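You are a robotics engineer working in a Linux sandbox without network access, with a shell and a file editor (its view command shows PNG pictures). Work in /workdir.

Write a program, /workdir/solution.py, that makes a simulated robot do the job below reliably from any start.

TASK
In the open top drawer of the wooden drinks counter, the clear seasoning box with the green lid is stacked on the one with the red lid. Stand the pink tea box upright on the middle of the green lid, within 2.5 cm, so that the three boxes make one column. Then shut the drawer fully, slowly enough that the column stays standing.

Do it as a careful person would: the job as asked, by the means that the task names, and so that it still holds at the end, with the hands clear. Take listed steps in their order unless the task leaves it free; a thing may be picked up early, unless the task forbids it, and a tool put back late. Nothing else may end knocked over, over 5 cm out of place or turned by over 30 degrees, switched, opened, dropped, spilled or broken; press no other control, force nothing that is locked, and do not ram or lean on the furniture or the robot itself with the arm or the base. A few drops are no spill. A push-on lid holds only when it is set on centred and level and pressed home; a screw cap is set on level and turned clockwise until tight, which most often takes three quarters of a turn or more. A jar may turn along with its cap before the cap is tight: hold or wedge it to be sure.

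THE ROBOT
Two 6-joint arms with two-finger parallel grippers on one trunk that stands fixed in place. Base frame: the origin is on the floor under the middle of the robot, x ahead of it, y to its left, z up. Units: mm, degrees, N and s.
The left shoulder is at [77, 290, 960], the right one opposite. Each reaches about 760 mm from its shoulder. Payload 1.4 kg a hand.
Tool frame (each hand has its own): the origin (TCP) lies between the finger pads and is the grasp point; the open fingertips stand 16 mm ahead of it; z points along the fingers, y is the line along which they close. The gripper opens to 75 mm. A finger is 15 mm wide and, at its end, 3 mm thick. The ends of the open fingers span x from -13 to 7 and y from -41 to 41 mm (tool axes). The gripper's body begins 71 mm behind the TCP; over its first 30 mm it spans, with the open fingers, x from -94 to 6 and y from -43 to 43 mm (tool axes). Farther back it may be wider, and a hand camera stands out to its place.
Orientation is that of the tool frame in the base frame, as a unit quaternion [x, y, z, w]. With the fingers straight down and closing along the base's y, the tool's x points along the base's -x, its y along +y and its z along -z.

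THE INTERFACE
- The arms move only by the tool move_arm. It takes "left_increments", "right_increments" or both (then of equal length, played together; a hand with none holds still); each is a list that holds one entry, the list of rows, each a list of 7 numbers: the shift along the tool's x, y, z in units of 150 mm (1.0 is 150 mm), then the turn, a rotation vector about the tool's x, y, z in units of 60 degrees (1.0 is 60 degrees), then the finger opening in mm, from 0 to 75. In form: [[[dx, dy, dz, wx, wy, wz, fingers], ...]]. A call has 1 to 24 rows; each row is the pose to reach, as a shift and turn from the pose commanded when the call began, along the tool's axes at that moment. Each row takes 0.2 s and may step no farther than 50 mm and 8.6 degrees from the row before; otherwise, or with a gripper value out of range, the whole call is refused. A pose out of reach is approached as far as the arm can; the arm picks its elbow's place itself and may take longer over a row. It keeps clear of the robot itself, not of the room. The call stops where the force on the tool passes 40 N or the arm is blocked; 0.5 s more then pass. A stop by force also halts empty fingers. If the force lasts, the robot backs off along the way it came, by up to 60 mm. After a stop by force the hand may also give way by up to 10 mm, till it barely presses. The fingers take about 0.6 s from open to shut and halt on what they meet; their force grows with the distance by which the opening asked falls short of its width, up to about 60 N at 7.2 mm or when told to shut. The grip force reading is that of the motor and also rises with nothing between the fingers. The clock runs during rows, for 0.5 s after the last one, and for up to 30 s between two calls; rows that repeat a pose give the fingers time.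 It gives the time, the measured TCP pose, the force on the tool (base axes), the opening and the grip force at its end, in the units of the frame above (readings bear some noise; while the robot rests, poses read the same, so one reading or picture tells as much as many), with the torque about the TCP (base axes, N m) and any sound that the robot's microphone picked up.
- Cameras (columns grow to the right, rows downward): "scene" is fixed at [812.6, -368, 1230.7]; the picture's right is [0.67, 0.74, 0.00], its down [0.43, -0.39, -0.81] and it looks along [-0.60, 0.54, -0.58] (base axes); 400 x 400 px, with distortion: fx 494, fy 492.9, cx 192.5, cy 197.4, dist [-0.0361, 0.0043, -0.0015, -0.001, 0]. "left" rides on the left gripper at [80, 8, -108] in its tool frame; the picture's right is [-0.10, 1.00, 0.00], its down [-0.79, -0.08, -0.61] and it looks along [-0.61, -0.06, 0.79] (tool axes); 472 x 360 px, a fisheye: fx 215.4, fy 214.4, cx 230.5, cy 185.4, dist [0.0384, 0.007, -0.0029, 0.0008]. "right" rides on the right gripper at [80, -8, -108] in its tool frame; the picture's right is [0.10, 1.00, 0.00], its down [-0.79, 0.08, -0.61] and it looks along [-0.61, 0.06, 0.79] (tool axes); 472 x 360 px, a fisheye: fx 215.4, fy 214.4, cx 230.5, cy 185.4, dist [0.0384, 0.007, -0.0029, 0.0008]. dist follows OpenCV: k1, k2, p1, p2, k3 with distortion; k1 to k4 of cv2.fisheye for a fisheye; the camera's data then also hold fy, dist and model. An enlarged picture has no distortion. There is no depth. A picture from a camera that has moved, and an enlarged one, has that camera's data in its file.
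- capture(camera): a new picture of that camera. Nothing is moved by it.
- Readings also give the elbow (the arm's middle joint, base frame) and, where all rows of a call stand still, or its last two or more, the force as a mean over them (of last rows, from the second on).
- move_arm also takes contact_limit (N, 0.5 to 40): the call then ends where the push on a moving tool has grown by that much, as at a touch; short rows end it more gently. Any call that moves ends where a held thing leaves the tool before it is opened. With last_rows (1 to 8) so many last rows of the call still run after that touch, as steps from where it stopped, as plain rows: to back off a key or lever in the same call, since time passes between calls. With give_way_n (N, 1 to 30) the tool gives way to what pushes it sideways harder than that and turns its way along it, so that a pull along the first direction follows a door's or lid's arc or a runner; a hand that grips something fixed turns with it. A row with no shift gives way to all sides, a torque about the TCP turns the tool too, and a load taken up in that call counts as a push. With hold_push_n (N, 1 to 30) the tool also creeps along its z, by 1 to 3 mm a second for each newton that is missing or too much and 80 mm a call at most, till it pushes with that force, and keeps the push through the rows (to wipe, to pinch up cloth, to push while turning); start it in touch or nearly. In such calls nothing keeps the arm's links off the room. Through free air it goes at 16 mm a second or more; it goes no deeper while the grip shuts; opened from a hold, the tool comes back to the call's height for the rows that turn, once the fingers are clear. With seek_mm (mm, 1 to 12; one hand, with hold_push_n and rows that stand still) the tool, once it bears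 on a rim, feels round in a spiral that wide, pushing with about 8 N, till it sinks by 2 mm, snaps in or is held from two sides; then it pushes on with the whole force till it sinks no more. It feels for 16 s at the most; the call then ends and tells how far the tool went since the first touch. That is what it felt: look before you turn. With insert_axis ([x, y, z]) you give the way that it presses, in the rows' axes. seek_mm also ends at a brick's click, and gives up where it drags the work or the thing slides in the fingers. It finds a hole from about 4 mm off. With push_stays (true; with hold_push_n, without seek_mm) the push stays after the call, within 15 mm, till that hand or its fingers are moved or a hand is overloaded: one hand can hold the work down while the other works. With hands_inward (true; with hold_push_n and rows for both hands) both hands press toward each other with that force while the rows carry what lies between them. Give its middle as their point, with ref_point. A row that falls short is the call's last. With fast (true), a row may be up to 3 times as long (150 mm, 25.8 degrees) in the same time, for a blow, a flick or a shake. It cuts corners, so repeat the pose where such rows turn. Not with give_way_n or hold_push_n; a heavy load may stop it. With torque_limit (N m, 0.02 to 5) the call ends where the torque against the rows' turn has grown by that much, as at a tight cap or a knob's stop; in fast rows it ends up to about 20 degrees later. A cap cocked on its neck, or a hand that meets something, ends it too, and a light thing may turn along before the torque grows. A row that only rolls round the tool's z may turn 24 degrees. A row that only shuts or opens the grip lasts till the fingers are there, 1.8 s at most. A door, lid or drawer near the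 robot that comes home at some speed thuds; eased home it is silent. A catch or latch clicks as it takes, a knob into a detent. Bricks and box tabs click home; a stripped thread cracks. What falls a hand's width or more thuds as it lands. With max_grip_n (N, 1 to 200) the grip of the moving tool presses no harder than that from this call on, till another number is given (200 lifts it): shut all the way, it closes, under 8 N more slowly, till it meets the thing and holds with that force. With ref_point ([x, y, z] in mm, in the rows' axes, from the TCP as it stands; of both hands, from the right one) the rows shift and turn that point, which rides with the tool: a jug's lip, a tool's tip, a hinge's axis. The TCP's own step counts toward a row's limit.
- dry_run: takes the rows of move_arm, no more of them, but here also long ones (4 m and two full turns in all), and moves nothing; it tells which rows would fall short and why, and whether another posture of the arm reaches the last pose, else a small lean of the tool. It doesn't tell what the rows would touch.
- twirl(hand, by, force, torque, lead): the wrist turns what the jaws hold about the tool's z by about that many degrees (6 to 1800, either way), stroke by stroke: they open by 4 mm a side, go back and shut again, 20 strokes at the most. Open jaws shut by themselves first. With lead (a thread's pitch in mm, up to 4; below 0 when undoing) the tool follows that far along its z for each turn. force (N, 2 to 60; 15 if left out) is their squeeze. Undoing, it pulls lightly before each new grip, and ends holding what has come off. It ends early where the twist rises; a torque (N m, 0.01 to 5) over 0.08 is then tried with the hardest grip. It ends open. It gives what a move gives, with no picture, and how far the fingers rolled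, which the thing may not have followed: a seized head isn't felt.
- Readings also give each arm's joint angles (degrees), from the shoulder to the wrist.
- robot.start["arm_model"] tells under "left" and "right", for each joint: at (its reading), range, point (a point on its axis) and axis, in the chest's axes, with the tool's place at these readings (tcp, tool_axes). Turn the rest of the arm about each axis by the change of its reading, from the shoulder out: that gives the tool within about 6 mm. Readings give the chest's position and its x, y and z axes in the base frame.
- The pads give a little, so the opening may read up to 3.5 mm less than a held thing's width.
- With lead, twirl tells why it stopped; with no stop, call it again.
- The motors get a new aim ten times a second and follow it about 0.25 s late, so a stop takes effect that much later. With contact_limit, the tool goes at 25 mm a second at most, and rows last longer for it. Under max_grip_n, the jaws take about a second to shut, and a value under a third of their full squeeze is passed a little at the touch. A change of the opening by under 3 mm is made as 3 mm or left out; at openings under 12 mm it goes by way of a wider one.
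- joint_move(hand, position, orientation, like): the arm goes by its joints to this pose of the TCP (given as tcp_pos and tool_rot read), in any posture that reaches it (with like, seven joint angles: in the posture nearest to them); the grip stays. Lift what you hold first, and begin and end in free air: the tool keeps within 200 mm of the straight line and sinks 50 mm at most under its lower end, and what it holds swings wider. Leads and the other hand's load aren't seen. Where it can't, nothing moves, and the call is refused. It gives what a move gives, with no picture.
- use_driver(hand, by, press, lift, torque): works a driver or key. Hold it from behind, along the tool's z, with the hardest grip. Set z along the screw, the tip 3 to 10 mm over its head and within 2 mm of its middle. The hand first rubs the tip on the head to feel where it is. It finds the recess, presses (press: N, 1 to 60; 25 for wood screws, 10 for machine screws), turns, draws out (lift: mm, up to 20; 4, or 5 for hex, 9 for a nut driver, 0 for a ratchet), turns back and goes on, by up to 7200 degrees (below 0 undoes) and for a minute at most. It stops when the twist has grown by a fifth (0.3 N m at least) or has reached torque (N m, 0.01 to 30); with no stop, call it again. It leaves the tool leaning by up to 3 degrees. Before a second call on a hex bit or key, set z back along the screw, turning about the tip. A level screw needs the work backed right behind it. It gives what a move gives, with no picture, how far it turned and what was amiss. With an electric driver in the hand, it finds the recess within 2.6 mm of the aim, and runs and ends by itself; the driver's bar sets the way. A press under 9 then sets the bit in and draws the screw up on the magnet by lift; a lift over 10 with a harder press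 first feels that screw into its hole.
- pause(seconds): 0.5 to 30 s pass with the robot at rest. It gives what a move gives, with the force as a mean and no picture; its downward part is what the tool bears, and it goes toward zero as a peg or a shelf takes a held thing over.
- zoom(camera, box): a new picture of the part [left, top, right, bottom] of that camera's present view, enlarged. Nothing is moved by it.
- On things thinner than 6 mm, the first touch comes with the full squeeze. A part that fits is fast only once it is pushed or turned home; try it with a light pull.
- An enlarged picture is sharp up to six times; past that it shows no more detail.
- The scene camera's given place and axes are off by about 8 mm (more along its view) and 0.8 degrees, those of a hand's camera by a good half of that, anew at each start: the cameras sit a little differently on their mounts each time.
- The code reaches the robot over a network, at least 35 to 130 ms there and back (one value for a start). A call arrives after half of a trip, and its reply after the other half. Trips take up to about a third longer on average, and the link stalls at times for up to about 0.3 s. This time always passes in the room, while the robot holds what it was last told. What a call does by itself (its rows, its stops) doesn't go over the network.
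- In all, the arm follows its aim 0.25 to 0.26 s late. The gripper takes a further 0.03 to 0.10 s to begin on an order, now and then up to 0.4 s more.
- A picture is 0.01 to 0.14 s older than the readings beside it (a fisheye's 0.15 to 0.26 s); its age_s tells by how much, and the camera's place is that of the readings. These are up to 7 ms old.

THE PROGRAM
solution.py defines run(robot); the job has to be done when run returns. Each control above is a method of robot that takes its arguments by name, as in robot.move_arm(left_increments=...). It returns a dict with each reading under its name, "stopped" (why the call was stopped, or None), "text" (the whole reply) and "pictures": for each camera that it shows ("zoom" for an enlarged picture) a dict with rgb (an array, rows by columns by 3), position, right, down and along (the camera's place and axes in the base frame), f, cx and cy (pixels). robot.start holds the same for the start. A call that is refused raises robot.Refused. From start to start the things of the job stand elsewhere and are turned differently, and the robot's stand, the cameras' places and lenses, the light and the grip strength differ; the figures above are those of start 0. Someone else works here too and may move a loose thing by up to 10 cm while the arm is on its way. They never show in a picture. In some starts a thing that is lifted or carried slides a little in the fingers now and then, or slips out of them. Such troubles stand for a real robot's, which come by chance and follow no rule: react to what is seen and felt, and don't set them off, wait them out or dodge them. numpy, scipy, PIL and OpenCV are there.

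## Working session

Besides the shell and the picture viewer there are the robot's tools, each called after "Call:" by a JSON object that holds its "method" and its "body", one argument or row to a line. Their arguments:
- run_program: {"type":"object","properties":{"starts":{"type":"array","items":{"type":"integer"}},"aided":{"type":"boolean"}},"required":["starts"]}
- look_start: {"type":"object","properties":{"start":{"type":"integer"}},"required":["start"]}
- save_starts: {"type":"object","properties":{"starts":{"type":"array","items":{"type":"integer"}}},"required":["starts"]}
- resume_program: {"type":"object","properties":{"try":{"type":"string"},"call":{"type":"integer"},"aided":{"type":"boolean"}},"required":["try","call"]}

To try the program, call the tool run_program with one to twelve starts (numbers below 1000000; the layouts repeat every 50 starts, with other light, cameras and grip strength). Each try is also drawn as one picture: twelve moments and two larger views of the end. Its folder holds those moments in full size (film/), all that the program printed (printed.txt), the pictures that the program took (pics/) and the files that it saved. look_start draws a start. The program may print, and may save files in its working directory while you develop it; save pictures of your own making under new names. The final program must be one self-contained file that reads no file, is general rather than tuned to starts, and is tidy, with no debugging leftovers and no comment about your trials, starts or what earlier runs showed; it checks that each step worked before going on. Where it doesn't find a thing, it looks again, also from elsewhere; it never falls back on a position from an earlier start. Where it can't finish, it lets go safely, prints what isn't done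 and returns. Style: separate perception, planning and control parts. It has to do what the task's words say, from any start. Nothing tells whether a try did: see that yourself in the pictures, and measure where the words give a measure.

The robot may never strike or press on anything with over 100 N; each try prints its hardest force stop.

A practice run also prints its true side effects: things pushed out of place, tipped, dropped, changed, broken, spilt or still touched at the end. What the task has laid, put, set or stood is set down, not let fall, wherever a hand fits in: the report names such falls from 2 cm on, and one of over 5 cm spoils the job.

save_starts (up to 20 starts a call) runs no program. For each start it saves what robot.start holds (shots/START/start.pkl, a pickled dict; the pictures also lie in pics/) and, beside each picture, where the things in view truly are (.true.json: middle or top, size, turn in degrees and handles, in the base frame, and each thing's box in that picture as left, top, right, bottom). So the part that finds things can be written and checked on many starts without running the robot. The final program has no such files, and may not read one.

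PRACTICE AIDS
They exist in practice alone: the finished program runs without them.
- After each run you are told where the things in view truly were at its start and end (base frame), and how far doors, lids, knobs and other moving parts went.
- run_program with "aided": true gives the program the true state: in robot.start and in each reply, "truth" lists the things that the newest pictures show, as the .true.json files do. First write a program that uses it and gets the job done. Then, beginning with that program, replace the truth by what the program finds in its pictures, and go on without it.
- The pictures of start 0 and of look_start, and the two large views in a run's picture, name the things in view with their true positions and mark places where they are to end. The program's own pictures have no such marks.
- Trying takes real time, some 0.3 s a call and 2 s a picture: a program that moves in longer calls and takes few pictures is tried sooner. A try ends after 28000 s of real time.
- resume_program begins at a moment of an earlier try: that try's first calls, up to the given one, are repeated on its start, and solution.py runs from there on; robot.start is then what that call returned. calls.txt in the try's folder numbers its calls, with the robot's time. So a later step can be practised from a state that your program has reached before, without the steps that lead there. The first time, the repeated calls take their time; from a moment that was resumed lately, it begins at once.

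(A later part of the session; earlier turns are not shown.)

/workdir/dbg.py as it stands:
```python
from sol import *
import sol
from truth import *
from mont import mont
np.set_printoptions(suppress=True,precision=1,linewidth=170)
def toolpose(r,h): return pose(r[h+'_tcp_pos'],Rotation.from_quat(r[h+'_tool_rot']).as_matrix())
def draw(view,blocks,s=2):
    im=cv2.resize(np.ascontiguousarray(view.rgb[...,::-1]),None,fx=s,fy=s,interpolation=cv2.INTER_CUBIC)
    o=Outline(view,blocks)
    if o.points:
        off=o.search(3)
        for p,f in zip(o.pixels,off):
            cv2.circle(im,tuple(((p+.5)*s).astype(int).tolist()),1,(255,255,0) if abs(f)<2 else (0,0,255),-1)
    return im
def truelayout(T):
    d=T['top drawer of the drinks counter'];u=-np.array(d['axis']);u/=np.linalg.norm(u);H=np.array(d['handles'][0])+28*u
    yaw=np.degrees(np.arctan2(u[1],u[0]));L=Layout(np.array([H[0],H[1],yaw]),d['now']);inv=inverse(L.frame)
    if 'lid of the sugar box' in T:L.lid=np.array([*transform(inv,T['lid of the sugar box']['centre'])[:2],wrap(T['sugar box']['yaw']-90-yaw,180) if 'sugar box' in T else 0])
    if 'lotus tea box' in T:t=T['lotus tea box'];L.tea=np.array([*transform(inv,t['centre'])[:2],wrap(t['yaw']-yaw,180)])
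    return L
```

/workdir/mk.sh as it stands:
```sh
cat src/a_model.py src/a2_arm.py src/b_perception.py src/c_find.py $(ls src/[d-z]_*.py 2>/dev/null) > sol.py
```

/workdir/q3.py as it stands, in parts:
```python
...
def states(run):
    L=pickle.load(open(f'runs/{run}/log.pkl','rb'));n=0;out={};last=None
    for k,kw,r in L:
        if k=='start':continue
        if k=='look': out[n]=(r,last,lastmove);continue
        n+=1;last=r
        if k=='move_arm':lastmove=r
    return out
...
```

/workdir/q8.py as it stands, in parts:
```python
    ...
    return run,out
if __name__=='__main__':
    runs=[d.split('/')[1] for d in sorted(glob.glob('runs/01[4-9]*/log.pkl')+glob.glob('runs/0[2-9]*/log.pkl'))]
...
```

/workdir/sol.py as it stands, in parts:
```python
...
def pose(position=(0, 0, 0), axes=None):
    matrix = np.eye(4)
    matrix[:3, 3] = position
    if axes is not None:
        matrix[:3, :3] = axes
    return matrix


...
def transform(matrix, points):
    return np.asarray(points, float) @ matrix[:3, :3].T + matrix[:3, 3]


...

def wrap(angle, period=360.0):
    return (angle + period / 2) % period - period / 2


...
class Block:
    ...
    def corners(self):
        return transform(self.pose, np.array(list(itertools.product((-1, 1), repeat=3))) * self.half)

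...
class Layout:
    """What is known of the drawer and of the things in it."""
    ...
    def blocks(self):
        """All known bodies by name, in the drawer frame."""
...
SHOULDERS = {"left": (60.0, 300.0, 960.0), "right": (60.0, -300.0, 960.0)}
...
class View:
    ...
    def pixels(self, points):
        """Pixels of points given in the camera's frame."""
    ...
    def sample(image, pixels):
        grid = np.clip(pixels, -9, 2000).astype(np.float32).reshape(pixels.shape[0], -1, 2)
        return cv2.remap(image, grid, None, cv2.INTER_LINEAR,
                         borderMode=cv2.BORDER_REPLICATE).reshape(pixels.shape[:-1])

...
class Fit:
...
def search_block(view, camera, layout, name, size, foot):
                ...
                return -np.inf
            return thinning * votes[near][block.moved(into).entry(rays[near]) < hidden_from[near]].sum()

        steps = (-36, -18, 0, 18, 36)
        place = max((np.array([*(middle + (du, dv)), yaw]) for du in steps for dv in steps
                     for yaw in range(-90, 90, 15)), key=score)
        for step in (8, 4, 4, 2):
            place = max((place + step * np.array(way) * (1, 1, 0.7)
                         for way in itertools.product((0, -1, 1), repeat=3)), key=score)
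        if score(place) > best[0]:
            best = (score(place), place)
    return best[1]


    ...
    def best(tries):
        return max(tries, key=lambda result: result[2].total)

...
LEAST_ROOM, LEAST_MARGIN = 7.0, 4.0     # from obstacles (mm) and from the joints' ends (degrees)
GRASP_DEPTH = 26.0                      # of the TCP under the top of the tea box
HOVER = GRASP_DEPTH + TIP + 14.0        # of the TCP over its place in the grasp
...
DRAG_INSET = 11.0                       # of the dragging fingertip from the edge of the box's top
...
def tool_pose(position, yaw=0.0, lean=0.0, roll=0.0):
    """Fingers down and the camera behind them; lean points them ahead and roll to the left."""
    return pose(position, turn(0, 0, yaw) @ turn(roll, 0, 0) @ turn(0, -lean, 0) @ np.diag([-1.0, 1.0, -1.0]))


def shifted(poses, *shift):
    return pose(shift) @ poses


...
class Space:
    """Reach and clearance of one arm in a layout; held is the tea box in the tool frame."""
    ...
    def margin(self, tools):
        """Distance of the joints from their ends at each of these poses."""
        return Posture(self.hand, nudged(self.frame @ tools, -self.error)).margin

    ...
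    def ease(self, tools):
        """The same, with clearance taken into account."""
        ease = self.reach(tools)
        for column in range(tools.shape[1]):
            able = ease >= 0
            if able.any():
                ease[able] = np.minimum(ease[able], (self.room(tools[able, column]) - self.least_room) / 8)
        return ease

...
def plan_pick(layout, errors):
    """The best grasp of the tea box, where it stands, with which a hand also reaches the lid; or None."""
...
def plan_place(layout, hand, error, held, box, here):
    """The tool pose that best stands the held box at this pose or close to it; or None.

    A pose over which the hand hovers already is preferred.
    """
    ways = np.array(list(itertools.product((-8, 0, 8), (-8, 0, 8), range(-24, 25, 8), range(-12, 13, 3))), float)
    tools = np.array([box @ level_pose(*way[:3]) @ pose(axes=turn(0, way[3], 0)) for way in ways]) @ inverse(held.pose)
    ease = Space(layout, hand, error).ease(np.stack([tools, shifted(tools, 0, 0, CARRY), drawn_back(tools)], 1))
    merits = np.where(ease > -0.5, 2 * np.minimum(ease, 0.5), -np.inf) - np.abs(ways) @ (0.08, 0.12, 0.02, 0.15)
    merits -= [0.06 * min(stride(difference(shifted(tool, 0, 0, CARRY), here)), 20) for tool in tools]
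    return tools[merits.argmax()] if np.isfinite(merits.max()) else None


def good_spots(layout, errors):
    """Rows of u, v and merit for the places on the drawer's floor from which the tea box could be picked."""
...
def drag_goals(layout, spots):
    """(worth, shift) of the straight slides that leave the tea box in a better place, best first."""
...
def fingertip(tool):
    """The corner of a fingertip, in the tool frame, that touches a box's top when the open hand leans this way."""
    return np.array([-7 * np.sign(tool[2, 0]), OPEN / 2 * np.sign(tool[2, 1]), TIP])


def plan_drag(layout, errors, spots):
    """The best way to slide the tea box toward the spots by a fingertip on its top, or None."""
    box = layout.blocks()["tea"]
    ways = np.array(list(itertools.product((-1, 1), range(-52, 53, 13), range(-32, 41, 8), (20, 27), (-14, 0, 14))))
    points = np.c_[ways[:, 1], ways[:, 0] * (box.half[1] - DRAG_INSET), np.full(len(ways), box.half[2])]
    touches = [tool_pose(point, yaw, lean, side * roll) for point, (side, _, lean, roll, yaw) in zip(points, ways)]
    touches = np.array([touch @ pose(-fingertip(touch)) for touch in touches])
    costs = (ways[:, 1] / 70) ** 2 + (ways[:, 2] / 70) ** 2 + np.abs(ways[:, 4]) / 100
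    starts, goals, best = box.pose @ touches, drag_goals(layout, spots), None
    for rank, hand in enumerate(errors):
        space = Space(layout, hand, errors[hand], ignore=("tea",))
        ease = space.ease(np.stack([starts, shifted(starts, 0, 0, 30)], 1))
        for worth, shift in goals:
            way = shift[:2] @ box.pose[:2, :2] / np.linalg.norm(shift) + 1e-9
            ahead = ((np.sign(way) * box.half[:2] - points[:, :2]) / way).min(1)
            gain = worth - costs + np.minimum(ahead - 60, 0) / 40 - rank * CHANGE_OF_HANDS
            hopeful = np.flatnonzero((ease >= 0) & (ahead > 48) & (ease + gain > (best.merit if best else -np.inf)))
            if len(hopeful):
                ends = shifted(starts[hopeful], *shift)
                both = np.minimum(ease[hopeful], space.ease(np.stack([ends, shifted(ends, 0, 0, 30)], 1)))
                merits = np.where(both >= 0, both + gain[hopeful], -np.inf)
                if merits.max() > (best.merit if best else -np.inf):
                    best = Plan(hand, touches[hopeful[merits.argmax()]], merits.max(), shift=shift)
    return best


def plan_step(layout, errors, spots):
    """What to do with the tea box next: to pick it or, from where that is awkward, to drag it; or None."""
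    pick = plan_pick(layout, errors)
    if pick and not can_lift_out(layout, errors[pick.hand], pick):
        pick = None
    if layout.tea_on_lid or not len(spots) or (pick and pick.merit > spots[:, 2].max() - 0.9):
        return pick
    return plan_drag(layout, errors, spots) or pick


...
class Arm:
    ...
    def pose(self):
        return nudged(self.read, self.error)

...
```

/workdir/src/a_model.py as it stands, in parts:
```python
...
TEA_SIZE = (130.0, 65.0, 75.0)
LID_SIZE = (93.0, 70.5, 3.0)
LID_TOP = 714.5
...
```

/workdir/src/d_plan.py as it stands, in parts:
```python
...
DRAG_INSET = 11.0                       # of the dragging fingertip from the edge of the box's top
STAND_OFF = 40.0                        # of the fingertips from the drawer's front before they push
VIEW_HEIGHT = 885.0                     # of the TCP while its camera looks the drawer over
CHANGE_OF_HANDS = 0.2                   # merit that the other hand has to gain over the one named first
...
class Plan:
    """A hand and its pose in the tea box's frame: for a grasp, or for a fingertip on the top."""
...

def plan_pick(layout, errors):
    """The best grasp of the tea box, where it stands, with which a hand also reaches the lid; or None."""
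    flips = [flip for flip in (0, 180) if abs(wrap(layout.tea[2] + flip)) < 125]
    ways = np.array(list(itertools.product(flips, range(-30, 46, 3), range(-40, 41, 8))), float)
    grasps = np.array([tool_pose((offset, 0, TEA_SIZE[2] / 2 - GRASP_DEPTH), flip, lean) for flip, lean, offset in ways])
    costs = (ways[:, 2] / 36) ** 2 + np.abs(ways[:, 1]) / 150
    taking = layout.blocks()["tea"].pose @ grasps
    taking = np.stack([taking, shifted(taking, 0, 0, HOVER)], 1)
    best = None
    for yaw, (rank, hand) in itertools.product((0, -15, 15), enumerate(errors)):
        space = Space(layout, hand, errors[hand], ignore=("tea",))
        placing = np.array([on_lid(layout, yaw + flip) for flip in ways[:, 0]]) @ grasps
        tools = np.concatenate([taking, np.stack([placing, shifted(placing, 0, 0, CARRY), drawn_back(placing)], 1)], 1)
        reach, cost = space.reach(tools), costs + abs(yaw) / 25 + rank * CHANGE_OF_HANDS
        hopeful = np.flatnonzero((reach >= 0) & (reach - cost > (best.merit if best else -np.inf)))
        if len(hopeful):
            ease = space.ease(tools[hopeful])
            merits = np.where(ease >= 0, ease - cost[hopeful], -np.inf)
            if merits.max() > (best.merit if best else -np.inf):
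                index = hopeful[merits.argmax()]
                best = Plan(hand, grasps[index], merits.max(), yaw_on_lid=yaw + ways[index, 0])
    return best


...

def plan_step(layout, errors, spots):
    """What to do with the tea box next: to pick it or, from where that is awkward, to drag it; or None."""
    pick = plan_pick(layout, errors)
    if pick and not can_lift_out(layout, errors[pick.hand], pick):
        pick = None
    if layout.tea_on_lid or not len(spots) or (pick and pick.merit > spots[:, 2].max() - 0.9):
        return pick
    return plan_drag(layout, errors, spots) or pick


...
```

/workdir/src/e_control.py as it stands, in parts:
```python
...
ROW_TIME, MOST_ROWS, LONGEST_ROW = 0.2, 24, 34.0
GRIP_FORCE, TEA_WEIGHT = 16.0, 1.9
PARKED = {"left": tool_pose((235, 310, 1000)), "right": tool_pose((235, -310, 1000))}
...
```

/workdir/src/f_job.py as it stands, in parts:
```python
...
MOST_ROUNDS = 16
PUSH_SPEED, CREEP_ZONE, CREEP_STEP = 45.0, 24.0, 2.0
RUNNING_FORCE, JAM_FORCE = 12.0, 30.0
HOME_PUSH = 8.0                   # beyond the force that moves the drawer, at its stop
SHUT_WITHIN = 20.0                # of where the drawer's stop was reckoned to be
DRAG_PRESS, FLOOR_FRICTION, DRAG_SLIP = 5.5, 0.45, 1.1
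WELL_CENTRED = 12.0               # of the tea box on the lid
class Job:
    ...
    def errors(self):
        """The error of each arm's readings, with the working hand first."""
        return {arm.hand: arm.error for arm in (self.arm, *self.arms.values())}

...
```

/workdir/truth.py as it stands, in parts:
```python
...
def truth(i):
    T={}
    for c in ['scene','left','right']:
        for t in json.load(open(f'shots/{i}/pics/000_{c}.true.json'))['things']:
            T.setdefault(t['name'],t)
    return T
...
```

```bash
cd /workdir && sed -i 's/45.0, 24.0, 2.0/45.0, 30.0, 2.0/; s/SHUT_WITHIN = 20.0/SHUT_WITHIN = 25.0/' src/f_job.py && cat p3.py | head -40; python - <<'E'
from q3 import *
st,cap,mv=states('017_start21')[9]
lay=Layout(**st['layout']);lay.tea=np.array([95,105.8,.1]);errs={'left':np.array([-4.9,1.6,0,-1.4,-.3,.9]),'right':np.zeros(6)}
spots=good_spots(lay,errs);print(spots)
print(drag_goals(lay,spots))
box=lay.blocks()['tea']
ways = np.array(list(itertools.product((-1, 1), range(-52, 53, 13), range(-32, 41, 8), (20, 27), (-14, 0, 14))))
points = np.c_[ways[:, 1], ways[:, 0] * (box.half[1] - DRAG_INSET), np.full(len(ways), box.half[2])]
touches = [tool_pose(point, yaw, lean, side * roll) for point, (side, _, lean, roll, yaw) in zip(points, ways)]
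touches = np.array([touch @ pose(-fingertip(touch)) for touch in touches]);starts=box.pose@touches
for h in errs:
    sp=Space(lay,h,errs[h],ignore=('tea',));P=np.stack([starts, shifted(starts, 0, 0, 30)], 1)
    room=np.minimum(sp.room(P[:,0]),sp.room(P[:,1]));mg=sp.margin(P).min(1)
    sc=np.minimum(room-7,2*(mg-4))
    for i in np.argsort(-sc)[:12]:print(h,ways[i],'room %.1f margin %.1f'%(room[i],mg[i]),min(sp.blocks,key=lambda k:sp.room(P[i],[k]).min()))
E
```

```text
from dbg import *
import time
E={h:np.zeros(6) for h in SHOULDERS};SP={}
def d(g):return 'z %s x %s p %s'%(g[:3,2]*10,g[:3,0]*10,g[:3,3])
for i in range(30):
    L=truelayout(truth(i));k=tuple(L.drawer.round())
    if k in SP:continue
    SP[k]=1;L=replace(L,tea=np.r_[L.lid[:2],0],tea_foot=LID_TOP);t0=time.time();o=plan_push(L,E);print(i,L.drawer,round(time.time()-t0,1))
    if o:
        h,e=o
        for t in e: print('    ',h,d(t),overshoot(h,L.frame@t,(0,0,16),10*L.frame[:3,0],np.zeros(3)))
        sp=Space(L,h,E[h],gap=0);goal=shifted(e[0],-STAND_OFF,0,0)
        for s in (inverse(L.frame)@PARKED[h],plan_view(L,h,E[h])):
            w=sp.route(s,goal);print('        route',w and [x[:3,3] for x in w],w and sp.room(line(w,10)).min())
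L=truelayout(truth(3));S=good_spots(L,E);o=plan_drag(L,E,S);print(o and (o.hand,d(o.tool),o.shift,o.merit))
[[150.   48.    0.2]
 [165.   48.    0.5]
 [180.   48.    0.6]
 [195.   48.    0.6]
 [210.   48.    0.5]
 [225.   48.    0.2]
 [150.   65.    0.2]
 [165.   65.    0.5]
 [180.   65.    0.6]
 [195.   65.    0.6]
 [210.   65.    0.5]
 [225.   65.    0.2]
 [150.   84.    0.2]
 [165.   84.    0.5]
 [180.   84.    0.6]
 [195.   84.    0.6]
 [210.   84.    0.5]
 [225.   84.    0.2]]
[(np.float64(0.283014834039927), array([ 85. , -21.8,   0. ])), (np.float64(0.2568793298316107), array([ 85. , -40.8,   0. ])), (np.float64(0.22366253504532602), array([ 70. , -21.8,   0. ])), (np.float64(0.22285779194765593), array([ 85. , -57.8,   0. ])), (np.float64(0.2023412044097569), array([100. , -21.8,   0. ])), (np.float64(0.19283678400926907), array([ 70. , -40.8,   0. ])), (np.float64(0.1803919061546394), array([100. , -40.8,   0. ])), (np.float64(0.15381035817745609), array([ 70. , -57.8,   0. ])), (np.float64(0.15260535331860736), array([100. , -57.8,   0. ])), (np.float64(0.004168159759243395), array([115. , -21.8,   0. ])), (np.float64(-0.014396045682442904), array([115. , -40.8,   0. ])), (np.float64(-0.03671338174865696), array([115. , -57.8,   0. ])), (np.float64(-0.07012512814615227), array([ 55. , -21.8,   0. ])), (np.float64(-0.10739760850098401), array([ 55. , -40.8,   0. ])), (np.float64(-0.1526186808727817), array([ 55. , -57.8,   0. ])), (np.float64(-0.17571060817532888), array([ 58. , -15.5,   0. ])), (np.float64(-0.3373691947335222), array([130. , -21.8,   0. ])), (np.float64(-0.35444890345331703), array([130. , -40.8,   0. ])), (np.float64(-0.3649686967395067), array([ 52., -30.,   0.])), (np.float64(-0.3763098390741765), array([130. , -57.8,   0. ])), (np.float64(-0.49608533865118765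), array([ 42.4, -42.4,   0. ])), (np.float64(-0.5225453999237041), array([60.,  0.,  0.])), (np.float64(-0.6591280127052311), array([ 38.6, -10.4,   0. ])), (np.float64(-0.6747538469562079), array([ 34.6, -20. ,   0. ])), (np.float64(-0.8755421000012454), array([40.,  0.,  0.])), (np.float64(-0.9098531338280199), array([ 28.3, -28.3,   0. ])), (np.float64(-0.9292306680670062), array([ 30., -52.,   0.])), (np.float64(-1.030544907223935), array([58. , 15.5,  0. ])), (np.float64(-1.0818210505580945), array([24.1, -6.5,  0. ])), (np.float64(-1.0875343551071743), array([ 21.7, -12.5,   0. ])), (np.float64(-1.140269170558041), array([38.6, 10.4,  0. ])), (np.float64(-1.1696147719342804), array([25.,  0.,  0.])), (np.float64(-1.1780661500015934), array([ 20. , -34.6,   0. ])), (np.float64(-1.1851171700202248), array([ 17.7, -17.7,   0. ])), (np.float64(-1.3283281515443357), array([24.1,  6.5,  0. ])), (np.float64(-1.3501492390906302), array([ 12.5, -21.7,   0. ])), (np.float64(-1.3891792832506842), array([ 15.5, -58. ,   0. ])), (np.float64(-1.4680536375893538), array([34.6, 20. ,  0. ])), (np.float64(-1.48346051415228), array([ 10.4, -38.6,   0. ]))]
left [ 1 13 -8 20 14] room 12.9 margin 8.3 left wall
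left [ 1 26 -8 20 14] room 12.9 margin 6.4 left wall
left [ 1 26  0 20 14] room 17.4 margin 6.4 left wall
left [ 1 39  0 20 14] room 17.4 margin 4.7 left wall
left [ 1 39  8 20 14] room 19.9 margin 4.5 front
left [  1 -13 -16  20  14] room 7.0 margin 12.0 left wall
left [  1   0 -16  20  14] room 7.0 margin 10.0 left wall
left [  1  13 -16  20  14] room 6.9 margin 7.9 left wall
left [ 1 26  8 20 14] room 6.9 margin 5.8 front
left [ 1 52  8 20 14] room 22.5 margin 3.0 left wall
left [ 1 13  0 20 14] room 4.8 margin 7.9 front
left [ 1 52  0 20 14] room 6.8 margin 2.9 worktop
right [ 1 39 16 27 14] room 9.7 margin 5.6 front
right [ 1 52 24 27 14] room 8.1 margin 16.5 front
right [ 1 39 16 20 14] room 7.5 margin 12.0 front
right [ 1 52 24 20 14] room 6.3 margin 22.6 front
right [ 1 52 16 20 14] room 4.4 margin 5.6 worktop
right [  1  52   0  20 -14] room 5.4 margin 2.5 front
right [  1  52   0  27 -14] room 2.4 margin 2.4 front
right [ 1 52  8 20  0] room 1.8 margin 2.5 worktop
right [ 1 26  8 20 14] room 4.1 margin 1.1 worktop
right [ 1 39  8 27  0] room 0.7 margin 5.7 front
right [ 1 39  8 20  0] room 0.7 margin 8.8 front
right [ 1 13  8 27 14] room 0.2 margin 1.0 front
```

```bash
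cd /workdir && python - <<'E'
def sub(f,a,b):
    s=open(f).read();assert s.count(a)==1,(f,a,s.count(a));open(f,'w').write(s.replace(a,b))
sub('src/d_plan.py','''def plan_drag(layout, errors, spots):''','''def plan_drag(layout, errors, spots, least_ease):''')
sub('src/d_plan.py','''    ways = np.array(list(itertools.product((-1, 1), range(-52, 53, 13), range(-32, 41, 8), (20, 27), (-14, 0, 14))))''',
'''    ways = grid((-1, 1), range(-52, 53, 13), range(-32, 41, 8), (20, 27), range(-28, 29, 14))''')
sub('src/d_plan.py','''            hopeful = np.flatnonzero((ease >= 0) & (ahead > 48) & (ease + gain > (best.merit if best else -np.inf)))''',
'''            to_beat = best.merit if best else -np.inf
            hopeful = np.flatnonzero((ease >= least_ease) & (ahead > 48) & (ease + gain > to_beat))''')
sub('src/d_plan.py','''                merits = np.where(both >= 0, both + gain[hopeful], -np.inf)
                if merits.max() > (best.merit if best else -np.inf):''','''                merits = np.where(both >= least_ease, both + gain[hopeful], -np.inf)
                if merits.max() > to_beat:''')
sub('src/d_plan.py','''    return plan_drag(layout, errors, spots) or pick''','''    return plan_drag(layout, errors, spots, 0) or pick or plan_drag(layout, errors, spots, LEAST_EASE)''')
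sub('src/d_plan.py','''            able = ease >= 0
''','''            able = ease >= LEAST_EASE
''')
sub('src/d_plan.py','''GRASP_DEPTH =''','''LEAST_EASE = -0.5                       # where nothing better is to be had; see Space.ease
GRASP_DEPTH =''')
sub('src/d_plan.py','np.where(ease > -0.5,','np.where(ease > LEAST_EASE,')
sub('src/a_model.py','''def wrap(''','''def grid(*choices):
    """All combinations of these choices, one in each row."""
    return np.array(list(itertools.product(*choices)), float)


def wrap(''')
import re,glob
for f in glob.glob('src/*.py'):
    s=open(f).read()
    s2=re.sub(r'np\.array\(list\(itertools\.product\(((?:[^()]|\((?:[^()]|\([^()]*\))*\))*)\)\)(?:, float)?\)',lambda m:m.group(0) if '*choices' in m.group(1) else 'grid(%s)'%m.group(1).replace('(-1, 1), repeat=3','(-1, 1), (-1, 1), (-1, 1)').replace('(0, -1, 1), repeat=3','*[(0, -1, 1)] * 3'),s)
    open(f,'w').write(s2)
sub('src/d_plan.py','''            grid = grid(np.linspace(-1, 1, 7), (-1, 0, 1), (-1, 0, 1))
            self.points = np.vstack([self.points, transform(held.pose, grid * held.half)])
            self.radii = np.r_[self.radii, np.zeros(len(grid))]''','''            points = grid(np.linspace(-1, 1, 7), (-1, 0, 1), (-1, 0, 1)) * held.half
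            self.points = np.vstack([self.points, transform(held.pose, points)])
            self.radii = np.r_[self.radii, np.zeros(len(points))]''')
sub('src/b_perception.py','''        grid = np.clip(pixels, -9, 2000).astype(np.float32).reshape(pixels.shape[0], -1, 2)
        return cv2.remap(image, grid, None''','''        places = np.clip(pixels, -9, 2000).astype(np.float32).reshape(pixels.shape[0], -1, 2)
        return cv2.remap(image, places, None''')
E
sh mk.sh; grep -n "grid" sol.py
cat > cov.py <<'E'
from dbg import *
import sys,time
from multiprocessing import Pool
SP={}
for i in range(30):
    L=truelayout(truth(i));SP.setdefault(tuple(L.drawer.round()),L)
def one(k):
    L=SP[k];rng=np.random.default_rng(abs(int(k[0]+k[1])));out='%s\n'%(k,)
    for v in (134,120,104,80,50,20,2):
        out+='v%4d '%v
        for u in (87,100,120,200,235,255):
            E={h:rng.normal(size=6)*(4,4,4,1.5,2.2,2.2) for h in rng.permutation(['left','right'])}
            if 'S' not in locals():S=good_spots(L,E)
            l=replace(L,tea=np.array([u,v,0.]));s=''
            for it in range(7):
                p=plan_step(l,E,S)
                if p is None:s+='X';break
                if p.shift is None:s+=p.hand[0].upper();break
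                s+=p.hand[0];l=replace(l,tea=l.tea+p.shift);E={p.hand:E[p.hand],**E}
            else:s+='?'
            out+='%-9s'%s
        out+='\n'
    return out
if __name__=='__main__':
    print(list(SP))
    for o in Pool(2).imap(one,list(SP)):print(o,flush=True)
E
timeout 560 python cov.py
```

```text
88:def grid(*choices):
112:        return transform(self.pose, grid((-1, 1), (-1, 1), (-1, 1)) * self.half)
531:    xs, ys = np.meshgrid(np.arange(-100, 1100, cell), np.arange(-800, 800, cell))
543:    dx, dy = np.meshgrid(*[np.arange(-reach, reach + 1) * cell] * 2)
622:    turns = grid(range(-7, 8), range(-7, 8), range(-6, 7, 2))
843:            points = grid(np.linspace(-1, 1, 7), (-1, 0, 1), (-1, 0, 1)) * held.half
886:        offsets = grid(*[(0, -1, 1)] * 3)
934:    ways = grid(flips, range(-30, 46, 3), range(-40, 41, 8))
968:    ways = grid((-8, 0, 8), (-8, 0, 8), range(-24, 25, 8), range(-12, 13, 3))
992:    rim = transform(blocks["tea"].pose, grid(np.linspace(-1, 1, 9), (-1, 0, 1), (0,))
1015:    ways = grid((-1, 1), range(-52, 53, 13), range(-32, 41, 8), (20, 27), range(-28, 29, 14))
1051:    ways = grid(range(35, 176, 15), range(-70, 111, 15), (-30, -15, 0), (0, 8, 16, 24))
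1073:    aims = grid(range(-45, 46, 15), range(10, 91, 10))
[(np.float64(381.0), np.float64(-107.0), np.float64(45.0)), (np.float64(381.0), np.float64(-37.0), np.float64(45.0)), (np.float64(345.0), np.float64(-1.0), np.float64(45.0)), (np.float64(451.0), np.float64(-107.0), np.float64(45.0)), (np.float64(345.0), np.float64(-72.0), np.float64(45.0)), (np.float64(393.0), np.float64(-45.0), np.float64(-0.0)), (np.float64(343.0), np.float64(5.0), np.float64(-0.0)), (np.float64(416.0), np.float64(-72.0), np.float64(45.0))]
(np.float64(381.0), np.float64(-107.0), np.float64(45.0))
v 134 rllrR    lllR     lrR      lR       rR       rR       
v 120 rlrR     lllR     rrR      rR       lR       lR       
v 104 llR      rlrR     lrR      rR       lR       lR       
v  80 lllR     llR      lR       R        R        lR       
v  50 lllR     llR      lR       R        R        R        
v  20 lllR     lllR     llR      lR       llR      llR      
v   2 lllR     llR      lR       lR       rrR      rlR      

(np.float64(381.0), np.float64(-37.0), np.float64(45.0))
v 134 llllL    lllL     llR      rR       lR       lR       
v 120 lL       lllR     lR       rL       lR       rR       
v 104 lllR     lllR     llllL    lR       rR       rL       
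v  80 lllR     llR      lR       R        R        lR       
v  50 lllR     llR      llR      L        R        R        
v  20 llR      llR      llR      lR       L        lL       
v   2 lllR     llR      lR       lR       lR       lL       

(np.float64(345.0), np.float64(-1.0), np.float64(45.0))
v 134 lL       lL       lL       lL       lL       lL       
v 120 llL      llL      lL       lL       lL       rL       
v 104 llL      lL       lL       lL       rL       rL       
v  80 lL       llL      lL       L        L        L        
v  50 llL      lL       L        L        L        L        
v  20 lllL     lL       lL       lL       rL       lL       
v   2 llllL    llL      lL       lL       lL       lL       

(np.float64(451.0), np.float64(-107.0), np.float64(45.0))
v 134 X        X        rX       rR       rR       rR       
v 120 X        X        rX       rR       rR       rR       
v 104 X        X        X        rR       rR       rR       
v  80 X        X        X        R        R        lR       
v  50 lllllR   llR      lllR     R        R        R        
v  20 llR      llR      llR      lR       rR       lR       
v   2 llllR    llllR    llllR    lR       lR       lR       

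(np.float64(345.0), np.float64(-72.0), np.float64(45.0))
v 134 lllR     llR      lR       rR       lR       lR       
v 120 llR      llR      lR       rR       lR       lR       
v 104 llR      llR      lR       lR       rR       rR       
v  80 lllR     llR      lR       R        R        R        
v  50 lllR     llR      lR       R        R        R        
v  20 llR      llR      llR      lR       llR      llR      
v   2 lllR     llR      lR       lR       rrR      rlR      

(np.float64(393.0), np.float64(-45.0), np.float64(-0.0))
v 134 rX       rrX      rrrL     rL       rrR      rL       
v 120 rrX      rrrrrL   rrrR     rL       rL       lL       
v 104 X        rX       rrR      rL       lL       lL       
v  80 X        X        rR       rL       L        L        
v  50 X        X        lR       lL       L        R        
v  20 lX       llllR    llR      lL       lL       lR       
v   2 lllllL   llR      lllL     lL       llL      lllR     

(np.float64(343.0), np.float64(5.0), np.float64(-0.0))
v 134 rrX      rrrL     rL       lL       lL       lL       
v 120 rrrrL    rrrL     rrrL     lL       rL       rL       
v 104 rX       rX       rrL      rL       lL       lL       
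v  80 X        X        rL       L        L        L        
v  50 X        X        X        L        L        R        
v  20 lX       llL      llL      lL       lL       lL       
v   2 llllL    lllR     llL      lL       lL       lL       

(np.float64(416.0), np.float64(-72.0), np.float64(45.0))
v 134 llllR    llllR    rX       rR       rR       rR       
v 120 lllR     lrlR     rR       rR       lR       rR       
v 104 X        X        X        lR       rR       rR       
v  80 lllR     lX       lR       R        R        lR       
v  50 lllR     llR      llR      R        R        lR       
v  20 llR      llR      llR      lR       rR       lR       
v   2 lllR     llR      llR      lR       lR       llR      
```

```bash
cd /workdir && cat > cov2.py <<'E'
from cov import *
for i in range(30):
    L=truelayout(truth(i));print(tuple(L.drawer.round().astype(int).tolist()),L.tea.round()[:2] if L.tea is not None else None,end='; ')
print()
K=list(SP)
ways = grid((-1, 1), range(-52, 53, 26),(-21.5,0,21.5), range(-32, 41, 8), (14,24,34), range(-180, 180, 15))
points=np.c_[ways[:,1],ways[:,2],np.full(len(ways),37.5)]
touches=[tool_pose(p,yaw,lean,side*roll) for p,(side,_,_,lean,roll,yaw) in zip(points,ways)]
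touches=np.array([t@pose(-fingertip(t)) for t in touches])
for k,uv in ((3,(87,134)),(3,(87,104)),(3,(100,80)),(3,(120,104)),(5,(87,104)),(5,(87,60)),(6,(87,80)),(6,(120,50)),(7,(100,104))):
    L=replace(SP[K[k]],tea=np.array([*uv,0.]));starts=L.blocks()['tea'].pose@touches;print(L.drawer.round(),uv)
    for h in SHOULDERS:
        sp=Space(L,h,np.zeros(6),ignore=('tea',));P=np.stack([starts, shifted(starts, 0, 0, 30)], 1)
        e=sp.ease(P);ok=np.flatnonzero(e>=0)
        print('  ',h,len(ok),'yaws',dict(zip(*[a.astype(int).tolist() for a in np.unique(ways[ok,5],return_counts=True)])))
        for i in np.argsort(-e)[:2]:
            if e[i]>-.5:print('        ',ways[i],'e %.1f'%e[i])
E
time python cov2.py
```

```text
(381, -107, 45) [211. 127.]; (381, -37, 45) [158.  71.]; (381, -107, 45) [104. 136.]; (381, -107, 45) [ 85. 120.]; (381, -37, 45) [225. 112.]; (381, -107, 45) [92. 54.]; (381, -37, 45) [129. 126.]; (345, -1, 45) [170. 103.]; (345, -1, 45) [174. 107.]; (381, -107, 45) [219. 132.]; (451, -107, 45) [174.  42.]; (451, -107, 45) [177. 110.]; (345, -72, 45) [178.  70.]; (381, -37, 45) [195.  74.]; (381, -107, 45) [186. 113.]; (345, -1, 45) [203.  70.]; (381, -107, 45) [203. 110.]; (393, -45, 0) [202. 126.]; (451, -107, 45) [160.  21.]; (381, -107, 45) [217.  69.]; (381, -37, 45) [160.  79.]; (381, -107, 45) [95. 38.]; (345, -72, 45) [174.   4.]; (381, -107, 45) [101.  16.]; (381, -107, 45) [140.  95.]; (343, 5, 0) [182. 118.]; (416, -72, 45) [117.  40.]; (416, -72, 45) [107.  28.]; (416, -72, 45) [165.  62.]; (381, -107, 45) [195.  87.]; 
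[ 451. -107.   45.] (87, 134)
   left 3 yaws {-150: 3}
         [  -1.   -26.   -21.5   40.    14.  -150. ] e 0.3
         [  -1.    0.    0.   24.   14. -150.] e 0.2
   right 1 yaws {45: 1}
         [ 1. 26.  0. 40. 14. 45.] e 0.1
         [  1.   52.  -21.5 -16.   14.  -75. ] e -0.1
[ 451. -107.   45.] (87, 104)
   left 2 yaws {-150: 2}
         [  -1.  -26.    0.   40.   14. -150.] e 0.3
         [  -1.     0.    21.5   32.    14.  -150. ] e 0.3
   right 0 yaws {}
         [  1.  52.   0. -16.  14. -75.] e -0.1
         [ 1.  26.  21.5 40.  14.  45. ] e -0.1
[ 451. -107.   45.] (100, 80)
   left 2 yaws {-135: 2}
         [  -1.  -26.    0.   40.   14. -135.] e 0.2
         [  -1.  -26.    0.   32.   14. -135.] e 0.2
   right 5 yaws {-90: 2, 90: 3}
         [  1.   52.   21.5 -24.   14.  -90. ] e 0.6
         [ -1.   52.  -21.5   0.   14.   90. ] e 0.5
[ 451. -107.   45.] (120, 104)
   left 4 yaws {-150: 2, -135: 1, -30: 1}
         [  -1.   -52.   -21.5   32.    14.  -135. ] e 0.5
         [  -1.   -26.    21.5   32.    14.  -150. ] e 0.3
   right 12 yaws {-105: 1, -90: 6, 15: 3, 30: 2}
         [   1.   52.    0.  -32.   14. -105.] e 1.0
         [  1.   52.   21.5 -32.   24.  -90. ] e 1.0
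[393. -45.  -0.] (87, 104)
   left 0 yaws {}
   right 20 yaws {-75: 2, 30: 7, 45: 6, 60: 5}
         [ 1.  26.  21.5 40.  24.  45. ] e 1.0
         [ 1.  52.  21.5 32.  24.  30. ] e 1.0
[393. -45.  -0.] (87, 60)
   left 0 yaws {}
         [ -1.   52.  -21.5  16.   14.  -15. ] e -0.0
         [ -1.   52.  -21.5   8.   14.    0. ] e -0.5
   right 2 yaws {60: 2}
         [  1.  -26.   21.5  24.   14.   60. ] e 0.3
         [  1.  -26.   21.5  32.   14.   60. ] e 0.1
[343.   5.  -0.] (87, 80)
   left 29 yaws {15: 1, 30: 1, 45: 5, 60: 6, 75: 7, 90: 9}
         [  1.  -26.  -21.5   8.   14.   75. ] e 1.0
         [  1.  -26.  -21.5   0.   14.   75. ] e 1.0
   right 14 yaws {15: 1, 30: 2, 45: 3, 60: 8}
         [ 1.  52.  21.5 32.  14.  30. ] e 0.6
         [ 1.  52.  21.5 24.  14.  30. ] e 0.5
[343.   5.  -0.] (120, 50)
   left 48 yaws {-90: 1, -30: 2, -15: 6, 0: 3, 45: 1, 60: 11, 75: 17, 90: 7}
         [  1. -52.   0.   0.  14.  75.] e 1.0
         [ -1.   52.  -21.5   0.   14.   75. ] e 1.0
   right 27 yaws {45: 2, 60: 2, 75: 4, 90: 10, 105: 8, 135: 1}
         [-1. 52.  0.  8. 14. 90.] e 1.0
         [ -1.   52.  -21.5   8.   14.   90. ] e 1.0
[416. -72.  45.] (100, 104)
   left 99 yaws {-180: 17, -165: 20, -150: 21, -135: 7, -30: 1, -15: 2, 0: 3, 15: 10, 30: 13, 45: 3, 165: 2}
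         [  -1.     0.    21.5   24.    14.  -150. ] e 1.0
         [  -1.    52.    21.5    0.    14.  -180. ] e 1.0
   right 9 yaws {-90: 4, 30: 2, 45: 1, 60: 2}
         [ 1.  52.  21.5 40.  14.  30. ] e 1.0
         [  1.   52.   21.5 -32.   14.  -90. ] e 0.8
real	0m35.253s
user	0m32.050s
sys	0m3.266s
```

```bash
cd /workdir && python - <<'E'
def sub(f,a,b):
    s=open(f).read();assert s.count(a)==1,(f,a,s.count(a));open(f,'w').write(s.replace(a,b))
s=open('src/d_plan.py').read()
i=s.index('def plan_drag');j=s.index('def plan_step')
s=s[:i]+'''def touches_on_top(box):
    """Tool poses with a fingertip on the box's top and the points touched, in its frame, and their costs."""
    aims = grid(range(-105, 106, 15), range(-32, 41, 8), (-27, -20, -11, 11, 20, 27))
    places = grid(range(-52, 53, 13), np.array((-1, 0, 1)) * (box.half[1] - DRAG_INSET), (box.half[2],))
    tools = np.array([tool_pose((0, 0, 0), *aim) for aim in aims])
    tools = np.array([tool @ pose(-fingertip(tool)) for tool in tools])
    tools = np.concatenate([shifted(tools, *place) for place in places])
    yaw, lean, roll = np.tile(aims, (len(places), 1)).T
    points = np.repeat(places, len(aims), 0)
    costs = (points[:, 0] / 70) ** 2 + (lean / 70) ** 2 + np.abs(yaw) / 100
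    return tools, points, costs + 0.4 * (np.abs(roll) < 20) + 0.3 * (roll * points[:, 1] <= 0)


def steadiness(box, points, shift):
    """How many times as hard the box could be pulled, at these points of its top, before it tips."""
    way = shift[:2] @ box.pose[:2, :2] / np.linalg.norm(shift) + 1e-9
    ahead = box.half[:2] - np.sign(way) * points[:, :2]
    upright = DRAG_PRESS * ahead + TEA_WEIGHT * box.half[:2]
    tipping = FLOOR_FRICTION * (DRAG_PRESS + TEA_WEIGHT) * 2 * box.half[2] * np.abs(way)
    return np.where(ahead > 8 + 20 * np.abs(way), upright / tipping, 0).min(1)


def plan_drag(layout, errors, spots, least_ease):
    """The best way to slide the tea box toward the spots by a fingertip on its top, or None."""
    box = layout.blocks()["tea"]
    touches, points, costs = touches_on_top(box)
    starts, goals, best = box.pose @ touches, drag_goals(layout, spots), None
    for rank, hand in enumerate(errors):
        space = Space(layout, hand, errors[hand], ignore=("tea",))
        ease = space.ease(np.stack([starts, shifted(starts, 0, 0, 30)], 1))
        for worth, shift in goals:
            steady, to_beat = steadiness(box, points, shift), best.merit if best else -np.inf
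            gain = worth - costs + np.minimum(steady - 1.6, 0) - rank * CHANGE_OF_HANDS
            hopeful = np.flatnonzero((ease >= least_ease) & (steady > 1.3) & (ease + gain > to_beat))
            if len(hopeful):
                ends = shifted(starts[hopeful], *shift)
                both = np.minimum(ease[hopeful], space.ease(np.stack([ends, shifted(ends, 0, 0, 30)], 1)))
                merits = np.where(both >= least_ease, both + gain[hopeful], -np.inf)
                if merits.max() > to_beat:
                    best = Plan(hand, touches[hopeful[merits.argmax()]], merits.max(), shift=shift)
    return best


'''+s[j:]
s=s.replace('''STAND_OFF =''','''DRAG_PRESS = 5.5                        # of that fingertip, in N
STAND_OFF =''')
open('src/d_plan.py','w').write(s)
sub('src/f_job.py',"DRAG_PRESS, FLOOR_FRICTION, DRAG_SLIP = 5.5, 0.45, 1.1","DRAG_SLIP = 1.1")
sub('src/e_control.py',"GRIP_FORCE, TEA_WEIGHT = 16.0, 1.9","GRIP_FORCE = 16.0")
sub('src/a_model.py',"LID_SIZE =","TEA_WEIGHT, FLOOR_FRICTION = 1.9, 0.45\nLID_SIZE =")
s=open('cov.py').read()
s=s.replace("for u in (87,100,120,200,235,255)","for u in (87,100,120)").replace("(134,120,104,80,50,20,2)","(134,104,80,50,20)").replace("s+=p.hand[0];","s+=p.hand[0]+('%d'%round(np.degrees(np.arctan2(-p.tool[1,1]*0-p.tool[0,1],p.tool[1,1]))) if abs(p.tool[0,1])>.55 else '');").replace("%-9s","%-18s").replace("print(list(SP))","t0=time.time()").replace("imap(one,list(SP)):print(o,flush=True)","imap(one,[list(SP)[int(a)] for a in sys.argv[1:]]):print(o,time.time()-t0,flush=True)")
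open('cov.py','w').write(s)
E
sh mk.sh; timeout 570 python cov.py 3 5 6 7
```

```text
(np.float64(451.0), np.float64(-107.0), np.float64(45.0))
v 134 l-75rlR           rlrr-90R          rrr90R            
v 104 X                 rr90R             rr-75R            
v  80 lllR              l-60R             r90R              
v  50 llR               llR               llR               
v  20 l-45lR            llR               llllR             
 237.0914478302002
(np.float64(393.0), np.float64(-45.0), np.float64(-0.0))
v 134 r45rrrrL          rrrr105L          rrrrL             
v 104 r45rrrL           rrrR              rrR               
v  80 rr45r75R          rr90rrL           r90R              
v  50 l90l90l75L        r60l75R           l75l75L           
v  20 l-45l75l75L       l-45l75L          lR                
 237.0915563106537
(np.float64(343.0), np.float64(5.0), np.float64(-0.0))
v 134 r45rL             rrL               rL                
v 104 rrrL              l45rL             rrL               
v  80 rr45l75L          l75l-90L          rrL               
v  50 l75l90L           ll75L             l75L              
v  20 l-45ll75L         l-45lL            l75L              
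 417.7766900062561
(np.float64(416.0), np.float64(-72.0), np.float64(45.0))
v 134 lllR              lllR              lllR              
v 104 lllR              llR               llR               
v  80 llR               llR               lR                
v  50 llR               llR               lR                
v  20 l-45lR            llR               lllllll?          
 468.509562253952
```

```bash
cd /workdir && cat > cov3.py <<'E'
from cov import *
k=list(SP)[int(sys.argv[1])];L=SP[k];rng=np.random.default_rng(int(sys.argv[4]))
for rep in range(int(sys.argv[5])):
    E={h:rng.normal(size=6)*(4,4,4,1.5,2.2,2.2) for h in rng.permutation(['left','right'])};S=good_spots(L,{h:np.zeros(6) for h in SHOULDERS});print('best spot',S[S[:,2].argmax()],E)
    l=replace(L,tea=np.array([float(sys.argv[2]),float(sys.argv[3]),0.]))
    for it in range(8):
        t0=time.time();p=plan_step(l,E,S);pk=plan_pick(l,E)
        print(l.tea,p and (p.hand,round(p.merit,1),p.shift),'pick',pk and (pk.hand,round(pk.merit,1)),'%.1fs'%(time.time()-t0))
        if p is None or p.shift is None:break
        l=replace(l,tea=l.tea+p.shift);E={p.hand:E[p.hand],**E}
E
python cov3.py 7 120 20 1 6 | sed 's/np.float64//g; s/np.str_//g; s/array//g'
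```

```text
best spot [195.   48.   -0.2] {('left'): ([ 3.3,  1.3, -5.2,  1.4,  1. , -1.2]), ('right'): ([ 2.3,  1.5,  1.2,  0. ,  1.2, -1.6])}
[120.  20.   0.] (('left'), (-0.7), ([38.6, 10.4,  0. ])) pick None 6.9s
[158.6  30.4   0. ] (('right'), (-0.5), None) pick (('right'), (-0.5)) 0.8s
best spot [195.   48.   -0.2] {('left'): ([-0.7, -1.9,  2.4,  0.1, -0.6, -1.7]), ('right'): ([-1. ,  0. , -1.1,  1.9,  2.2, -6. ])}
[120.  20.   0.] (('left'), (-0.7), ([38.6, 10.4,  0. ])) pick None 6.4s
[158.6  30.4   0. ] (('right'), (-0.8), None) pick (('right'), (-0.8)) 0.7s
best spot [195.   48.   -0.2] {('right'): ([-0.7, -1.7,  0.9,  0.3,  4.7, -2.4]), ('left'): ([-1.5,  8.2,  2.6,  1. , -1.1, -3.6])}
[120.  20.   0.] (('left'), (-0.9), ([38.6, 10.4,  0. ])) pick None 6.2s
[158.6  30.4   0. ] (('right'), (-0.5), None) pick (('right'), (-0.5)) 0.8s
best spot [195.   48.   -0.2] {('right'): ([ 0.7,  0.4, -4.9, -1. , -0.2, -2.1]), ('left'): ([-0.4,  0.4,  0.1, -0.8,  1.3,  2. ])}
[120.  20.   0.] (('left'), (-0.9), ([38.6, 10.4,  0. ])) pick None 6.0s
[158.6  30.4   0. ] (('right'), (-0.6), None) pick (('right'), (-0.6)) 0.7s
best spot [195.   48.   -0.2] {('right'): ([-3.3,  2.9, -2. ,  1.3, -2.4,  2. ]), ('left'): ([-0.1, -5. , -1.3,  0.1,  0.6, -2.2])}
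[120.  20.   0.] (('left'), (-0.9), ([38.6, 10.4,  0. ])) pick None 6.1s
[158.6  30.4   0. ] (('left'), (0.2), ([21.7, 12.5,  0. ])) pick (('right'), (-2.2)) 5.3s
[180.3  42.9   0. ] (('left'), (0.3), ([14.7,  5.1,  0. ])) pick None 4.1s
[195.  48.   0.] (('left'), (0.2), ([-15.,   0.,   0.])) pick None 3.8s
[180.  48.   0.] (('left'), (0.3), ([15.,  0.,  0.])) pick None 4.2s
[195.  48.   0.] (('left'), (0.2), ([-15.,   0.,   0.])) pick None 4.0s
[180.  48.   0.] (('left'), (0.3), ([15.,  0.,  0.])) pick None 4.3s
[195.  48.   0.] (('left'), (0.2), ([-15.,   0.,   0.])) pick None 4.2s
best spot [195.   48.   -0.2] {('right'): ([-4.4,  0.8, -1.9,  0.4,  1.7, -3.6]), ('left'): ([ 1. ,  4.9, -1.2, -1.2,  1.7,  0.6])}
[120.  20.   0.] (('left'), (-0.9), ([38.6, 10.4,  0. ])) pick None 6.2s
[158.6  30.4   0. ] (('right'), (-0.8), None) pick (('right'), (-0.8)) 0.8s
```

```bash
cd /workdir && python - <<'E'
def sub(f,a,b):
    s=open(f).read();assert s.count(a)==1,(f,a,s.count(a));open(f,'w').write(s.replace(a,b))
sub('src/d_plan.py',"def plan_pick(layout, errors):","def plan_pick(layout, errors, least_ease=0):")
sub('src/d_plan.py',"np.flatnonzero((reach >= 0) &","np.flatnonzero((reach >= least_ease) &")
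sub('src/d_plan.py',"merits = np.where(ease >= 0, ease - cost[hopeful]","merits = np.where(ease >= least_ease, ease - cost[hopeful]")
E
sh mk.sh; cat > cov4.py <<'E'
from cov import *
def one(k):
    L=SP[k];rng=np.random.default_rng(5);out='%s\n'%(np.array(k),)
    for rep in range(14):
        E={h:rng.normal(size=6)*(4,4,4,1.8,2.5,2.5) for h in ('right','left')}
        res=[]
        for le in (0,-.5):
            P=[(plan_pick(replace(L,tea=np.array([u,v,0.])),E,le),u,v) for u in (150,170,190,210) for v in (50,80)]
            P=[p for p in P if p[0]];b=max(P,key=lambda p:p[0].merit) if P else None
            res.append((len(P),b and (b[0].hand,round(b[0].merit,1),b[1],b[2])))
            if len(P)>3:break
        if res[0][0]<4:out+='   %s R%s L%s\n'%(res,E['right'][3:],E['left'][3:])
    return out
for o in Pool(2).imap(one,list(SP)):print(o.replace('np.float64',''),flush=True)
E
timeout 570 python cov4.py
```

```text
[ 381. -107.   45.]

[381. -37.  45.]

[345.  -1.  45.]

[ 451. -107.   45.]
   [(3, ('right', (-0.0), 210, 80)), (8, ('right', (-0.0), 210, 80))] R[-0.5 -2.5 -0.4] L[-0.5 -2.6 -1. ]
   [(2, ('right', (-0.2), 210, 50)), (8, ('right', (-0.2), 210, 50))] R[-2.3 -3.  -3.2] L[-2.   1.1 -2.6]
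   [(3, ('right', (-0.2), 210, 50)), (8, ('right', (-0.2), 210, 50))] R[-0.9 -1.8 -1.3] L[ 3.4  1.2 -3.9]
   [(2, ('right', (-0.3), 210, 50)), (5, ('right', (-0.3), 210, 50))] R[ 2.  -2.6  3.4] L[-0.9  4.  -2. ]

[345. -72.  45.]

[393. -45.  -0.]
   [(3, ('right', (-0.2), 210, 50)), (6, ('right', (-0.2), 210, 50))] R[0.8 2.8 0.3] L[ 2.9  0.7 -3.1]
   [(3, ('right', (-0.3), 210, 50)), (6, ('right', (-0.3), 210, 50))] R[-0.5 -2.5 -0.4] L[-0.5 -2.6 -1. ]
   [(3, ('right', (-0.2), 210, 50)), (6, ('right', (-0.2), 210, 50))] R[-2.   2.9  1.8] L[ 0.1  0.1 -5. ]
   [(3, ('right', (-0.3), 210, 50)), (5, ('right', (-0.3), 210, 50))] R[-2.3 -3.  -3.2] L[-2.   1.1 -2.6]
   [(3, ('right', (-0.2), 210, 50)), (6, ('right', (-0.2), 210, 50))] R[-0.6 -0.  -1.1] L[-2.3 -4.6 -0.5]
   [(3, ('right', (-0.3), 210, 50)), (7, ('right', (-0.3), 210, 50))] R[-0.9 -1.8 -1.3] L[ 3.4  1.2 -3.9]
   [(3, ('right', (-0.2), 210, 50)), (6, ('right', (-0.2), 210, 50))] R[ 1.6  0.  -1.5] L[ 1.9 -0.8  1.1]
   [(3, ('right', (-0.3), 210, 50)), (6, ('right', (-0.3), 210, 50))] R[-0.6 -2.6 -2.6] L[0.1 1.8 0.7]
   [(3, ('right', (-0.2), 210, 50)), (8, ('right', (-0.2), 210, 50))] R[3.3 1.6 0.3] L[1.4 1.6 3.9]
   [(2, ('left', (-0.5), 210, 50)), (5, ('left', (-0.5), 210, 50))] R[ 2.  -2.6  3.4] L[-0.9  4.  -2. ]
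   [(3, ('right', (-0.2), 210, 50)), (6, ('right', (-0.2), 210, 50))] R[-1.6  0.5  2.7] L[ 0.2 -1.8 -1.6]

[343.   5.  -0.]

[416. -72.  45.]
```

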